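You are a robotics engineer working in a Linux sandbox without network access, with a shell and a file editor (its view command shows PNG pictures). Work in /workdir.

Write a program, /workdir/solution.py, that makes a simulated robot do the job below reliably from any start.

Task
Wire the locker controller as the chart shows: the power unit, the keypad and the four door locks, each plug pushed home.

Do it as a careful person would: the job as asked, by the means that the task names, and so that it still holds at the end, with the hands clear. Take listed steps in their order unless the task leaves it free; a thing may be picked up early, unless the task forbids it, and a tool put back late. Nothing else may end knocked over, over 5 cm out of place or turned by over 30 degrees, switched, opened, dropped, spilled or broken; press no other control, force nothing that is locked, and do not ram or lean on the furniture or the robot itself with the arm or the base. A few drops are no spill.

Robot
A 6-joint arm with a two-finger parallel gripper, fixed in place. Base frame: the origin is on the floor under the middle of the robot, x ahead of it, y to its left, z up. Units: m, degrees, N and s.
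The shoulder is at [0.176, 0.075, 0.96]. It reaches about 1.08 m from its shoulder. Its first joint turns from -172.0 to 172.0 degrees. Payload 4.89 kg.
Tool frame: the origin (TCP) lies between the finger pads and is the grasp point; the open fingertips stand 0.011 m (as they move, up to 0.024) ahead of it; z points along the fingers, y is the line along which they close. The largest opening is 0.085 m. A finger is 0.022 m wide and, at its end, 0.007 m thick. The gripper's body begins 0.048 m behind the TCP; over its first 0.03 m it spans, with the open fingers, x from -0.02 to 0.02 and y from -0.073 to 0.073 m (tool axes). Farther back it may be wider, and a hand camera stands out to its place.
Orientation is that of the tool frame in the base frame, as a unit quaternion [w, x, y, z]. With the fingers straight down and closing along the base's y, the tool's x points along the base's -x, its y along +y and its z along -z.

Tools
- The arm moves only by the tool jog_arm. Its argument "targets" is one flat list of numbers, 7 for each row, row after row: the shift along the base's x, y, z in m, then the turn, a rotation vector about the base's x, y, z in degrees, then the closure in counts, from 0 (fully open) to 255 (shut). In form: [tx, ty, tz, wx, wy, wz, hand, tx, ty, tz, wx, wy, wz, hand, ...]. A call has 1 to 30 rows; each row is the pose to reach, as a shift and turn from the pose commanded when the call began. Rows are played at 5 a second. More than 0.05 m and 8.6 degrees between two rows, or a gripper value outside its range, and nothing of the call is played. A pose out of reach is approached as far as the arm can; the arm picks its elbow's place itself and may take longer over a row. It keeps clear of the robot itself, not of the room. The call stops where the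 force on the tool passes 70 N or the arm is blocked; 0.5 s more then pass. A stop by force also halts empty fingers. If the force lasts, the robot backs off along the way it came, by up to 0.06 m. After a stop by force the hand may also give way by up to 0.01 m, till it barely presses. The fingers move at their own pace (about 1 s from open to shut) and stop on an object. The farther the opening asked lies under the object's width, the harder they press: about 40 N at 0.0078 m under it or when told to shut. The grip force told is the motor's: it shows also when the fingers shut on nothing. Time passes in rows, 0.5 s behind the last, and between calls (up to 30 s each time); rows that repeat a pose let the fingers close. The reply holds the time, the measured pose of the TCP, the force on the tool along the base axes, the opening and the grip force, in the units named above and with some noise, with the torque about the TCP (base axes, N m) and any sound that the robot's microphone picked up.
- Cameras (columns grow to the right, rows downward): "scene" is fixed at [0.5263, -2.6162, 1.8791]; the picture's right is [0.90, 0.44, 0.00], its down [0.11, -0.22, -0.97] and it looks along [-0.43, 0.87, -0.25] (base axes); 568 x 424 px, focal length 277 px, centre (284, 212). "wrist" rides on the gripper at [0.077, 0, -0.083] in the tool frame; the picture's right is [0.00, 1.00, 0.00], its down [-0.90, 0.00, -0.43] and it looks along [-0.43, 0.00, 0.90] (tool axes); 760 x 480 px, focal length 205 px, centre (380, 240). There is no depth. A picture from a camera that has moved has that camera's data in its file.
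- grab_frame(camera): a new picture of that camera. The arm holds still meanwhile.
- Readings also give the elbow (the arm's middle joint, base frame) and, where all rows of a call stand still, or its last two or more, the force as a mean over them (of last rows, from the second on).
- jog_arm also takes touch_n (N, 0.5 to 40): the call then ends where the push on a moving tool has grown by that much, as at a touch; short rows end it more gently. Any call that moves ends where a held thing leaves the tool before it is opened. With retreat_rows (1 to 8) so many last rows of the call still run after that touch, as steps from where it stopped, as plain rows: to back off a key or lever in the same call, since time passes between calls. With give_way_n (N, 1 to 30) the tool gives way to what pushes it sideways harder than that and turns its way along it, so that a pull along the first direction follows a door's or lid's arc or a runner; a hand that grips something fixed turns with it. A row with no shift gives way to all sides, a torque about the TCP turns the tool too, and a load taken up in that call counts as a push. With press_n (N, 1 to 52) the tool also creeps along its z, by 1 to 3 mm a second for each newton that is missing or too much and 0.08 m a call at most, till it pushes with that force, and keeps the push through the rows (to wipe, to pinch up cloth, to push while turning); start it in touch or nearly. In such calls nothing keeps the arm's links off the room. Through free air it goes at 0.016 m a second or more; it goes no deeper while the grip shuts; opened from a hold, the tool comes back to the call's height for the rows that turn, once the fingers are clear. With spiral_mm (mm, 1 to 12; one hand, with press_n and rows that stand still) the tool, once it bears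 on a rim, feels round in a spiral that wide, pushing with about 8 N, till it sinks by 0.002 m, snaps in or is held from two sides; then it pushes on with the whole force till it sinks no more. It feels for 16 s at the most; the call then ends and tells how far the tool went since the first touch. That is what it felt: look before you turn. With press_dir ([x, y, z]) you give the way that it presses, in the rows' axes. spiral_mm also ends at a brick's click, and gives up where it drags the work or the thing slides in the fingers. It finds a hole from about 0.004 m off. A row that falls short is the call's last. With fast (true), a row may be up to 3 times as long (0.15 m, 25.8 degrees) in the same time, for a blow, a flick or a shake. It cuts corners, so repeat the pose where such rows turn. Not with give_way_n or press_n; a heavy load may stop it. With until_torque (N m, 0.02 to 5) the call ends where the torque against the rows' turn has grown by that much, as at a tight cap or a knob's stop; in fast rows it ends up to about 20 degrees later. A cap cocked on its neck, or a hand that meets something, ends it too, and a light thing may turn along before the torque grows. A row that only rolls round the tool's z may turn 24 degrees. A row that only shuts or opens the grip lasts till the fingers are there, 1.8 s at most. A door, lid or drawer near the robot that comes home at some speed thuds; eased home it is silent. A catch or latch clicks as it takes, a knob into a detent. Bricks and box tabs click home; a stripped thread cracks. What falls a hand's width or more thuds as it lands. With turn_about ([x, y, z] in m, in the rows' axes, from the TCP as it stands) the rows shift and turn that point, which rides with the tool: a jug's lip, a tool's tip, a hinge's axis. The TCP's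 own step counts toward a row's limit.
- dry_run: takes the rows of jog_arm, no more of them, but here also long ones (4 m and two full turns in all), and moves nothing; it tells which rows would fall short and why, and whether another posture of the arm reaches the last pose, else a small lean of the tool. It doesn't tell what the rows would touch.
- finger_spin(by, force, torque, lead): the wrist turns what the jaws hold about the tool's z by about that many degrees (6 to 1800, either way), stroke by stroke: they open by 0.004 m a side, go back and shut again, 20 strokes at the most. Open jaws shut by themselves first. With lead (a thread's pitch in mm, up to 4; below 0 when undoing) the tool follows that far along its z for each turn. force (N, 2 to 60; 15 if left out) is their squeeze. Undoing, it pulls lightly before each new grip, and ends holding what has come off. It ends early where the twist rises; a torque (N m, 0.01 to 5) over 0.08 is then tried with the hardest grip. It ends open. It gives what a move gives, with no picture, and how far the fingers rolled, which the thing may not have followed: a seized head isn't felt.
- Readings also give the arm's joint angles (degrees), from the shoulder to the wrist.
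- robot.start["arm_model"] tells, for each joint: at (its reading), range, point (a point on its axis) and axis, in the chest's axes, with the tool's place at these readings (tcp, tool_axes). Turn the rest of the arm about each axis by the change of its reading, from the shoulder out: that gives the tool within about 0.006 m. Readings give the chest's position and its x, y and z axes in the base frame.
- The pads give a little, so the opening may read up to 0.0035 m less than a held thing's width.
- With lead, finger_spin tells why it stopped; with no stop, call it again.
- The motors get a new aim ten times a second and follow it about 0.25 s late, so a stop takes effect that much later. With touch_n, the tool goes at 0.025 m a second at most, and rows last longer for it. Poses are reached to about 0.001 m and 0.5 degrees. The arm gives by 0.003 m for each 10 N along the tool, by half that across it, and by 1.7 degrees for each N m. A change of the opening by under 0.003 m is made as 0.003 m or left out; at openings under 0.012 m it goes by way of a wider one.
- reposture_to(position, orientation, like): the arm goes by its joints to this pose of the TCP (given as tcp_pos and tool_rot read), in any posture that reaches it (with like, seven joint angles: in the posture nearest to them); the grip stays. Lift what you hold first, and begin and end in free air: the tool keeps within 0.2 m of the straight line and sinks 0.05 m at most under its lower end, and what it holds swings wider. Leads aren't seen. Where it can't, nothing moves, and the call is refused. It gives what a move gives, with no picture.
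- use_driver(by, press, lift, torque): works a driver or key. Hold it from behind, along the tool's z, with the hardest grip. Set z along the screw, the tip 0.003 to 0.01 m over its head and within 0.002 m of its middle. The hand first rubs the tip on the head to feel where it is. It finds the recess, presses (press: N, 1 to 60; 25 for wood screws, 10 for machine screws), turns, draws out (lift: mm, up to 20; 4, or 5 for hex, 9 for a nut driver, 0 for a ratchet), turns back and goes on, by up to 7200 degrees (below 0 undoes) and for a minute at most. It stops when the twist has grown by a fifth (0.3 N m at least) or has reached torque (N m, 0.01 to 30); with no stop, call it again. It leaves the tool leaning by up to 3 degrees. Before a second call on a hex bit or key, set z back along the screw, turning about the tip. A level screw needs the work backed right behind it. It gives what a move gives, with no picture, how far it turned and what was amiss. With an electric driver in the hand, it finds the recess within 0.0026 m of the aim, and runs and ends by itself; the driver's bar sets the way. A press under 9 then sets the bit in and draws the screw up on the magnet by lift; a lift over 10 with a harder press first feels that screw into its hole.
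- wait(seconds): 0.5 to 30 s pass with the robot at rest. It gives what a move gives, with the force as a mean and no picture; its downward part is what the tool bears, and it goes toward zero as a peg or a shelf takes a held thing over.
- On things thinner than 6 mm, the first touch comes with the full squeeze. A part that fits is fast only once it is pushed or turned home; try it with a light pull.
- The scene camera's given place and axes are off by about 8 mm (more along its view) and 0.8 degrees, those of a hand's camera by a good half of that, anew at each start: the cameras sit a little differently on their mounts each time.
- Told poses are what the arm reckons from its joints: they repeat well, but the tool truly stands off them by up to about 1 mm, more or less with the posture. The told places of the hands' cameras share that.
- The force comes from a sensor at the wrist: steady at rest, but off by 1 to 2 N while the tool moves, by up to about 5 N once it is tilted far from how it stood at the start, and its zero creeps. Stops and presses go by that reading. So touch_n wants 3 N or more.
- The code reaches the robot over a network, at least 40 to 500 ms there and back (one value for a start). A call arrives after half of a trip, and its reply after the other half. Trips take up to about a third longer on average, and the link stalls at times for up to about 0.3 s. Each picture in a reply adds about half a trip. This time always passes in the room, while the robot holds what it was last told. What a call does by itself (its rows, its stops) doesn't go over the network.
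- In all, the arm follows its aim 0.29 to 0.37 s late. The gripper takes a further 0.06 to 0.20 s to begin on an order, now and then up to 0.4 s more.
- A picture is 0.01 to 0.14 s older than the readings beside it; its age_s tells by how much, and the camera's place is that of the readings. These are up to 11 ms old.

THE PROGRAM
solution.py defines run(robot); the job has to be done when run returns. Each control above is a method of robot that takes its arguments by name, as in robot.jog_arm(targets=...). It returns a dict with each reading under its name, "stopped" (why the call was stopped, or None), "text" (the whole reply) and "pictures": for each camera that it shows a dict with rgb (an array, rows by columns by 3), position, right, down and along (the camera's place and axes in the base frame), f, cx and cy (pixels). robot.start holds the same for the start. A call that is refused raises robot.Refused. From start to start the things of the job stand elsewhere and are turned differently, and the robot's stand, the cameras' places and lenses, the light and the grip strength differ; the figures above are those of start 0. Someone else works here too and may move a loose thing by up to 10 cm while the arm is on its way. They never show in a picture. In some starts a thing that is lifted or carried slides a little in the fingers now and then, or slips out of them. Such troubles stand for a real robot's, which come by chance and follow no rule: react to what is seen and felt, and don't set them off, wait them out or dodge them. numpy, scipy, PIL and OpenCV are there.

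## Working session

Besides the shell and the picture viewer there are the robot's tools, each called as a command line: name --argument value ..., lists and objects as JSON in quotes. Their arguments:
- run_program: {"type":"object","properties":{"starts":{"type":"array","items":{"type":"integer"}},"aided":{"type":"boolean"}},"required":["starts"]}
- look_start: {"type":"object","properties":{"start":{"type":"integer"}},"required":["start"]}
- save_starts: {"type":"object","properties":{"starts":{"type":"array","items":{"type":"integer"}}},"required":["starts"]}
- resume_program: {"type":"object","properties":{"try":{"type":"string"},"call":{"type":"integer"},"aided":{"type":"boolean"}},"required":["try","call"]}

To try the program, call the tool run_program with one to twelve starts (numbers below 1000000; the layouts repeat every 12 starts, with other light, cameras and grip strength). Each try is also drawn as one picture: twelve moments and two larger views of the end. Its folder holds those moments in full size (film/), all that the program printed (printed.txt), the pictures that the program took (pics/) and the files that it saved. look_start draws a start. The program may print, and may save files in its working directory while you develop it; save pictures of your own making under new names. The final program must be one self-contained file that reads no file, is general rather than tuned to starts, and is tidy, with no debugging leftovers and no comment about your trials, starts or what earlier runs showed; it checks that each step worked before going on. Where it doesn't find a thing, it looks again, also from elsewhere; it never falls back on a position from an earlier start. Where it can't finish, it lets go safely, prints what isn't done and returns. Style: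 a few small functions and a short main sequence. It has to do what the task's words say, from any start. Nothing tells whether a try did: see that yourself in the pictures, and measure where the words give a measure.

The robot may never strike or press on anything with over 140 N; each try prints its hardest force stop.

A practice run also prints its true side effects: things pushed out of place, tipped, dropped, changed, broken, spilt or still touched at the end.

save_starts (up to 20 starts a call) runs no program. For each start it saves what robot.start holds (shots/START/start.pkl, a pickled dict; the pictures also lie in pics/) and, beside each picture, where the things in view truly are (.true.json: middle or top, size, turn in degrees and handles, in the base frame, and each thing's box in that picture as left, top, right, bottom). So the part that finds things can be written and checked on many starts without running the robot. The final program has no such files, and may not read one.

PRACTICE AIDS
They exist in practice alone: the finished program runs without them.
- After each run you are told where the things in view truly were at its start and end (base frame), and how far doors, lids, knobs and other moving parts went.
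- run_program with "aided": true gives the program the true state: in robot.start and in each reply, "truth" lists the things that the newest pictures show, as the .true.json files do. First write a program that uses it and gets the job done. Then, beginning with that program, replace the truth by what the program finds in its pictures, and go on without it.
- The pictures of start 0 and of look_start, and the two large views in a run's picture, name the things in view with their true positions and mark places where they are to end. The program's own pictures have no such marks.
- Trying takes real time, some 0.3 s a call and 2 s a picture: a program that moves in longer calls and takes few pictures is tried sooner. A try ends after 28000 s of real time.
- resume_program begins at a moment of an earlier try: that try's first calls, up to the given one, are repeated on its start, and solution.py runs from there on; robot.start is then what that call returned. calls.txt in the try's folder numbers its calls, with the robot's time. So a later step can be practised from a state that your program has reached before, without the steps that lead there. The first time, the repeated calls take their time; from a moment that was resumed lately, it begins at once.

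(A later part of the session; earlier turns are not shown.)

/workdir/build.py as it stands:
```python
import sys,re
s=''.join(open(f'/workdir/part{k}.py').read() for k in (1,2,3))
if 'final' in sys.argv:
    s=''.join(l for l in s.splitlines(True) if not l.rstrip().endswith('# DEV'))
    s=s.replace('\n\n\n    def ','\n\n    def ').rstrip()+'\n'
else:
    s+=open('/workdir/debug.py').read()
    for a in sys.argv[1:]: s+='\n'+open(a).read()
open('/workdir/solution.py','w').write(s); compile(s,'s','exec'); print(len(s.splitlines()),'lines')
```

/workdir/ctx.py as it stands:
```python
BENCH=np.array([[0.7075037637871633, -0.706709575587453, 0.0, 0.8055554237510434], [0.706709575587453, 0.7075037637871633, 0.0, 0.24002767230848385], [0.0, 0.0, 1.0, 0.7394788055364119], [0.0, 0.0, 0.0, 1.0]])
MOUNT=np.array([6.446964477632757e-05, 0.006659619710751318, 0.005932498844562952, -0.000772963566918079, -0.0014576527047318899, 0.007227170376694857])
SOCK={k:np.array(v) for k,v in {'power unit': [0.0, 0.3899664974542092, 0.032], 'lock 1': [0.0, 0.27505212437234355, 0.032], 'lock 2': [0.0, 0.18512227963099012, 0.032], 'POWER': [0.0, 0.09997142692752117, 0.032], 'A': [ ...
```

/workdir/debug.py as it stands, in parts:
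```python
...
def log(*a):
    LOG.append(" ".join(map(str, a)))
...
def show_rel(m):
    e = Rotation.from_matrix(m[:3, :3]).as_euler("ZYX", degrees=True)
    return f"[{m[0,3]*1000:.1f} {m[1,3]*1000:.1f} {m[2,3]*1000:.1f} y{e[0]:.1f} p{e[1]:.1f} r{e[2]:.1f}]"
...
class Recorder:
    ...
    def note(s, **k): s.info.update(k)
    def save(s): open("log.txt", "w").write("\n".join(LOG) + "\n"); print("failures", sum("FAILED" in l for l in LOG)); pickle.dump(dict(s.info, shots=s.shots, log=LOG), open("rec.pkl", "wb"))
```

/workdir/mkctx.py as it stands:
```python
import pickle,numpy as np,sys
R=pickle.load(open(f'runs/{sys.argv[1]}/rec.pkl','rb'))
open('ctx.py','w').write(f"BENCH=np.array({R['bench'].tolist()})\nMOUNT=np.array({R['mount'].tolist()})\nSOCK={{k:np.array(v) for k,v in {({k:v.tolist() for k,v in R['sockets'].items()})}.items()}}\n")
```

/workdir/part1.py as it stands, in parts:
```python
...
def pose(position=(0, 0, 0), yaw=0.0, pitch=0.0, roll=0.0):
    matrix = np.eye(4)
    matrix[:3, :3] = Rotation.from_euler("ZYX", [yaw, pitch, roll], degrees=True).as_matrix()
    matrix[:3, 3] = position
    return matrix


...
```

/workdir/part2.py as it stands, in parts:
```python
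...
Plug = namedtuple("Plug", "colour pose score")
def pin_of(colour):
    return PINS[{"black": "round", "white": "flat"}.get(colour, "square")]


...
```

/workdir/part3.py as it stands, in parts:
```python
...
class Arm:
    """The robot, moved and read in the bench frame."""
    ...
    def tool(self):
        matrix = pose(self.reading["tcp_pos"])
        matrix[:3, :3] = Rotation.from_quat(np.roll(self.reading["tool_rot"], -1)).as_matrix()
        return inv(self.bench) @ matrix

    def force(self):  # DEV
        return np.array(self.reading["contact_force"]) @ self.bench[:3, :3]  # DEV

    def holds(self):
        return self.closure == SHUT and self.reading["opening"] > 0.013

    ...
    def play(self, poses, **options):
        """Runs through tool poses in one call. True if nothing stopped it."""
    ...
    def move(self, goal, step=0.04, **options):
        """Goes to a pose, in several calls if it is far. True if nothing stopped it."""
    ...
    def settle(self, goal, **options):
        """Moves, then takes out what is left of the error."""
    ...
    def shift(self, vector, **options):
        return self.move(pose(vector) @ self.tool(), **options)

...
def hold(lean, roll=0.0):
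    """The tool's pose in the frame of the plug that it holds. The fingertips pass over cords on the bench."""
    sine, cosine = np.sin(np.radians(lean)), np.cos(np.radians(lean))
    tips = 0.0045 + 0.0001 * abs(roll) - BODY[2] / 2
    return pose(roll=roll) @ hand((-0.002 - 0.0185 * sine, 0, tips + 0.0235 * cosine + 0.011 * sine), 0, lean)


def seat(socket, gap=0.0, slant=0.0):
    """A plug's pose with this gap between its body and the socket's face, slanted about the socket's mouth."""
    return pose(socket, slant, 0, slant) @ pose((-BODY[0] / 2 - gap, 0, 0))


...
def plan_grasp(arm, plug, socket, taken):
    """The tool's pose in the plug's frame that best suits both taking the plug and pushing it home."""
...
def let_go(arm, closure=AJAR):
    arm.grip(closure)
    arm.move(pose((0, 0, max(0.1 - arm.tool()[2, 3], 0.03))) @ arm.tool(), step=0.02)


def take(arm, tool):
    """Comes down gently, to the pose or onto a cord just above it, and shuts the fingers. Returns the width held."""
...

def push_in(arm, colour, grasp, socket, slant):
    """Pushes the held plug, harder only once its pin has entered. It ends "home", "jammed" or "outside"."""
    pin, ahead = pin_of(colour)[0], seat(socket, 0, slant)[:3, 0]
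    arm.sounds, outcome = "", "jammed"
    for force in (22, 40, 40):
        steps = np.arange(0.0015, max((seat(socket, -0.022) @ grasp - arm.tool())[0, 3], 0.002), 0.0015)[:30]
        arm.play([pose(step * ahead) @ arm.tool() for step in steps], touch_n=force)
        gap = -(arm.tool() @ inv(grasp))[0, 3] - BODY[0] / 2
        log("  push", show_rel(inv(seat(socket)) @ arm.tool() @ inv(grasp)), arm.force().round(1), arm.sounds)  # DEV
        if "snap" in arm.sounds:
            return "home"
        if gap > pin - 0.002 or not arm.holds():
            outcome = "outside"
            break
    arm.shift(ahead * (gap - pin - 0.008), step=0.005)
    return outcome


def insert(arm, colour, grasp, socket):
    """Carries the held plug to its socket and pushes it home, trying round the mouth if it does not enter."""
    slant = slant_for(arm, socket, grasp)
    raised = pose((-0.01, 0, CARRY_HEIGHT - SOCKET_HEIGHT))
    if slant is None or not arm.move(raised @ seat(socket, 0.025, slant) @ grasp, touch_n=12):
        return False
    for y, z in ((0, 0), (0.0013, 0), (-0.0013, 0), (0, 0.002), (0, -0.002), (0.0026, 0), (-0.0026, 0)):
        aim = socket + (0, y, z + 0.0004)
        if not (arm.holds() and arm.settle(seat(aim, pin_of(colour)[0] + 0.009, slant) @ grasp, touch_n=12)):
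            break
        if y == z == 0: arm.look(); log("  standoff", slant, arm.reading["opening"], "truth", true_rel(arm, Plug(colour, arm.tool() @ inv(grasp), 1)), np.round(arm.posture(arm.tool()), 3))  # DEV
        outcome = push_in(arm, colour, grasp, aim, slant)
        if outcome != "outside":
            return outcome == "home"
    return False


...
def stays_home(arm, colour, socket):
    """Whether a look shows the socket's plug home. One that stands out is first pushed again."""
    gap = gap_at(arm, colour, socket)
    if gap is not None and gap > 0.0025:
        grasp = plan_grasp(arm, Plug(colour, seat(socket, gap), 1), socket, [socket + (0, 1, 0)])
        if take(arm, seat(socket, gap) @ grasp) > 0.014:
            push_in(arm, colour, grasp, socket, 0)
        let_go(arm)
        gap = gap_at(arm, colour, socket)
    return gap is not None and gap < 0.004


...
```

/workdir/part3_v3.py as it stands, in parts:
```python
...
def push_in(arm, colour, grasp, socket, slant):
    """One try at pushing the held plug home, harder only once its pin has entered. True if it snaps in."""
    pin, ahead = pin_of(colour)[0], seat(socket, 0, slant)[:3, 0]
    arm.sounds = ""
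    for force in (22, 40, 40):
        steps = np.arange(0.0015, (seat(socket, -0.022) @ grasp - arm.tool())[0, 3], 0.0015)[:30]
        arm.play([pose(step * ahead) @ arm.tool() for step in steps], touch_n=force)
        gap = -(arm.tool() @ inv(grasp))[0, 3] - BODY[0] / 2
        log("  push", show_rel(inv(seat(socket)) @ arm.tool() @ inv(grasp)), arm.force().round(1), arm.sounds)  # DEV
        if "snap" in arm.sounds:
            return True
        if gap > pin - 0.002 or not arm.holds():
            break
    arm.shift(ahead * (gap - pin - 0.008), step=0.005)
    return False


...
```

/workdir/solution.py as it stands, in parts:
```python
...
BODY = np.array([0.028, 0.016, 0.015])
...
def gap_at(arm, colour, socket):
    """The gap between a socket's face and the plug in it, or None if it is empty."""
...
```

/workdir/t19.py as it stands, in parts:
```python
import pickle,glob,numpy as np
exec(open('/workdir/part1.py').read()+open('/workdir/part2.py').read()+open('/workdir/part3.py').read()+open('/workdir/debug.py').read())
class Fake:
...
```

```bash
cd /workdir && cp part3.py part3_v7.py && python3 - <<'EOF'
s = open('part3.py').read()
def sub(a, b):
    global s
    assert s.count(a) == 1, a
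    s = s.replace(a, b)
sub('''    arm.sounds, outcome = "", "jammed"
''', '''    arm.sounds = ""
''')
sub('''            outcome = "outside"
            break
    arm.shift(ahead * (gap - pin - 0.008), step=0.005)
    return outcome
''', '''            return "outside"
    return "jammed"
''')
sub('''        if not (arm.holds() and arm.settle(seat(aim, pin_of(colour)[0] + 0.009, slant) @ grasp, touch_n=12)):
''', '''        standoff = seat(aim, pin_of(colour)[0] + 0.009, slant) @ grasp
        if not (arm.holds() and arm.settle(standoff, touch_n=12)):
''')
sub('''        if outcome != "outside":
            return outcome == "home"
''', '''        if outcome == "home":
            return True
        arm.move(standoff, step=0.005)
        if outcome == "jammed":
            break
''')
open('part3.py', 'w').write(s)
EOF
python3 mkctx.py 030_start1079; tail -3 runs/030_start1079/calls.txt; cat > x5.py <<'EOF'
def run(robot):
    robot = Recorder(robot)
    arm = Arm(robot); arm.bench, arm.mount = BENCH, MOUNT
    real = gap_at
    try:
        robot.note(bench=arm.bench, mount=arm.mount, sockets=SOCK)
        for name, colour in (("keypad", "white"), ("C", "blue"), ("POWER", "black")):
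            socket = SOCK[name]
            log("# false alarm", name)
            fake = iter([0.003])
            globals()["gap_at"] = lambda *a: (real(*a), next(fake, None))[1] or real(*a)
            log("  ->", stays_home(arm, colour, socket))
            globals()["gap_at"] = real
            log("# half out", name)
            grasp = plan_grasp(arm, Plug(colour, seat(socket), 1), socket, [socket + (0, 1, 0)])
            take(arm, seat(socket) @ grasp); arm.shift((-0.009, 0, 0), step=0.002); arm.shift((0.004, 0, 0), step=0.002); let_go(arm)
            log("  ->", stays_home(arm, colour, socket))
    finally:
        robot.save()
EOF
python3 build.py ctx.py x5.py
```

```text
391 859.2 s grab_frame
392 861.5 s jog_arm
393 863.2 s jog_arm
1059 lines
```

resume_program --try "030_start1079" --call 390 --aided true

```text
start 1079: the program ran to its end; ended at 1020 s after 81 calls; force stops 0; side effects: none; picture: runs/031_start1079/film.png
truly, at the start (base frame, m): black lead middle [0.602, 0.292, 0.743]; black plug middle [0.466, 0.419, 0.747], turned 47.0 degrees; white lead middle [0.79, 0.043, 0.743]; white plug middle [0.651, 0.165, 0.747], turned 48.0 degrees; red lead middle [0.427, 0.344, 0.743]; red plug middle [0.326, 0.503, 0.747], turned 32.0 degrees; red plug middle [0.526, 0.186, 0.747], turned -148.0 degrees; yellow lead middle [0.446, 0.148, 0.743]; yellow plug middle [0.316, 0.283, 0.747], turned 44.0 degrees; yellow plug middle [0.574, 0.011, 0.747], turned -136.0 degrees; green plug middle [0.754, 0.032, 0.747], turned 57.0 degrees; blue lead middle [0.808, -0.145, 0.743]; blue plug middle [0.671, -0.016, 0.747], turned 46.0 degrees
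truly, at the end (base frame, m): black lead middle [0.491, 0.364, 0.75]; black plug middle [0.45, 0.506, 0.772], turned -44.0 degrees; black plug middle [0.647, 0.297, 0.747], turned -83.0 degrees; white lead middle [0.84, 0.018, 0.749]; white plug middle [0.796, 0.159, 0.772], turned -44.0 degrees; red lead middle [0.567, 0.281, 0.756]; red plug middle [0.532, 0.426, 0.772], turned -45.0 degrees; red plug middle [0.712, 0.246, 0.772], turned -46.0 degrees; yellow lead middle [0.624, 0.217, 0.76]; yellow plug middle [0.596, 0.362, 0.772], turned -44.0 degrees; yellow plug middle [0.769, 0.189, 0.772], turned -45.0 degrees; green lead middle [0.775, 0.066, 0.756]; green plug middle [0.737, 0.212, 0.772], turned -41.0 degrees; blue lead middle [0.712, 0.13, 0.758]; blue plug middle [0.684, 0.274, 0.772], turned -45.0 degrees; blue plug middle [0.857, 0.101, 0.772], turned -46.0 degrees
failures 0
```

```bash
cd /workdir && python3 build.py final; cut -c1-170 $(ls -d runs/*_start1079 | tail -1)/log.txt
```

```text
968 lines
# false alarm keypad
  seated? [0.1 0.4 0.0 y-0.9 p0.0 r0.0] 0.87 1.0 truth [0.0 0.0 0.3 y-1 t90]
  plan 0.1 [-7.1 0.0 22.6 y0.0 p-16.0 r0.0]
  take [-0.2 -0.8 -0.1 y0.0 p-0.3 r-0.5]
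  push [-2.6 0.3 0.2 y0.0 p0.3 r0.9] [-0.2 -1.6 -1.4] 
  push [-2.7 0.2 0.3 y-0.0 p1.3 r1.2] [-3.6  0.5  0.1] 
  push [-2.9 0.4 0.8 y0.2 p3.0 r2.0] [-4.1  0.3  0.9] 
  seated? [0.1 -0.0 0.0 y-0.4 p0.0 r0.0] 0.88 1.0 truth [0.0 0.0 0.3 y0 t89]
  seated? [0.3 -0.0 0.0 y-0.2 p0.0 r0.0] 0.88 1.0 truth [0.0 0.0 0.3 y0 t89]
  -> True
# half out keypad
  plan 0.1 [-7.1 0.0 22.6 y0.0 p-16.0 r0.0]
  take [-0.2 0.0 0.2 y-0.0 p0.2 r0.2]
   heard  pop call 24
  seated? [2.3 -7.9 0.0 y-26.6 p0.0 r0.0] 0.36 0.0 truth [-7.8 -0.7 -23.7 y-38 t90]
  -> False
# false alarm C
  seated? [-0.6 0.1 0.0 y-0.7 p0.0 r0.0] 0.43 0.0 truth [0.0 79.9 0.3 y0 t90]
  plan 0.0 [-5.2 0.0 22.1 y0.0 p-10.0 r0.0]
  take [-0.0 -0.1 -0.4 y0.3 p0.3 r0.1]
  push [-2.7 -0.0 0.5 y-0.3 p0.6 r0.1] [-0.9 -1.6  0.3] 
  push [-2.4 0.1 0.7 y-0.1 p2.2 r0.5] [-4.1  0.3  1.6] 
  push [-1.8 -0.4 0.1 y-0.2 p4.2 r0.8] [-3.3 -0.5  1.5] 
  seated? [0.2 -0.4 0.0 y-2.0 p0.0 r0.0] 0.52 0.0 truth [0.0 79.9 0.3 y0 t90]
  seated? [-1.7 -0.5 0.0 y-2.7 p0.0 r0.0] 0.38 0.0 truth [0.0 79.9 0.3 y0 t90]
  -> False
# half out C
  plan 0.0 [-5.2 0.0 22.1 y0.0 p-10.0 r0.0]
  take [-0.1 0.2 -0.2 y0.3 p0.4 r0.0]
  seated? [0.6 -1.1 0.0 y5.7 p0.0 r0.0] 0.69 0.0 truth [0.0 79.9 0.3 y0 t90]
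  -> False
# false alarm POWER
  seated? [0.2 0.5 0.0 y-0.7 p0.0 r0.0] 0.35 1.0 truth [-0.6 0.3 0.3 y-1 t90]
  plan 0.0 [-5.2 0.0 22.1 y0.0 p-10.0 r0.0]
  take [-0.0 0.0 0.6 y-0.0 p-0.5 r0.1]
  push [-2.6 0.1 -0.3 y0.1 p-0.1 r-0.1] [-1.1 -1.  -0.2] 
  push [-2.0 -0.1 -0.7 y0.0 p2.0 r0.2] [-4.1  0.3  2.6] 
  push [-1.5 -0.1 -0.9 y-0.1 p3.8 r0.5] [-4.2  0.3  3.2] 
  seated? [0.3 -0.0 0.0 y-0.6 p0.0 r0.0] 0.36 1.0 truth [0.1 -0.4 0.3 y0 t90]
  seated? [0.0 0.4 0.0 y-0.2 p0.0 r0.0] 0.42 1.0 truth [0.1 -0.4 0.3 y0 t90]
  -> True
# half out POWER
  plan 0.0 [-5.2 0.0 22.1 y0.0 p-10.0 r0.0]
  take [0.2 0.3 0.3 y0.1 p0.1 r0.3]
   heard  pop call 76
  seated? [-11.8 -1.5 0.0 y-2.0 p0.0 r0.0] 0.06 0.82 truth [-8.4 2.4 -24.7 y-38 t90]
  -> False
```

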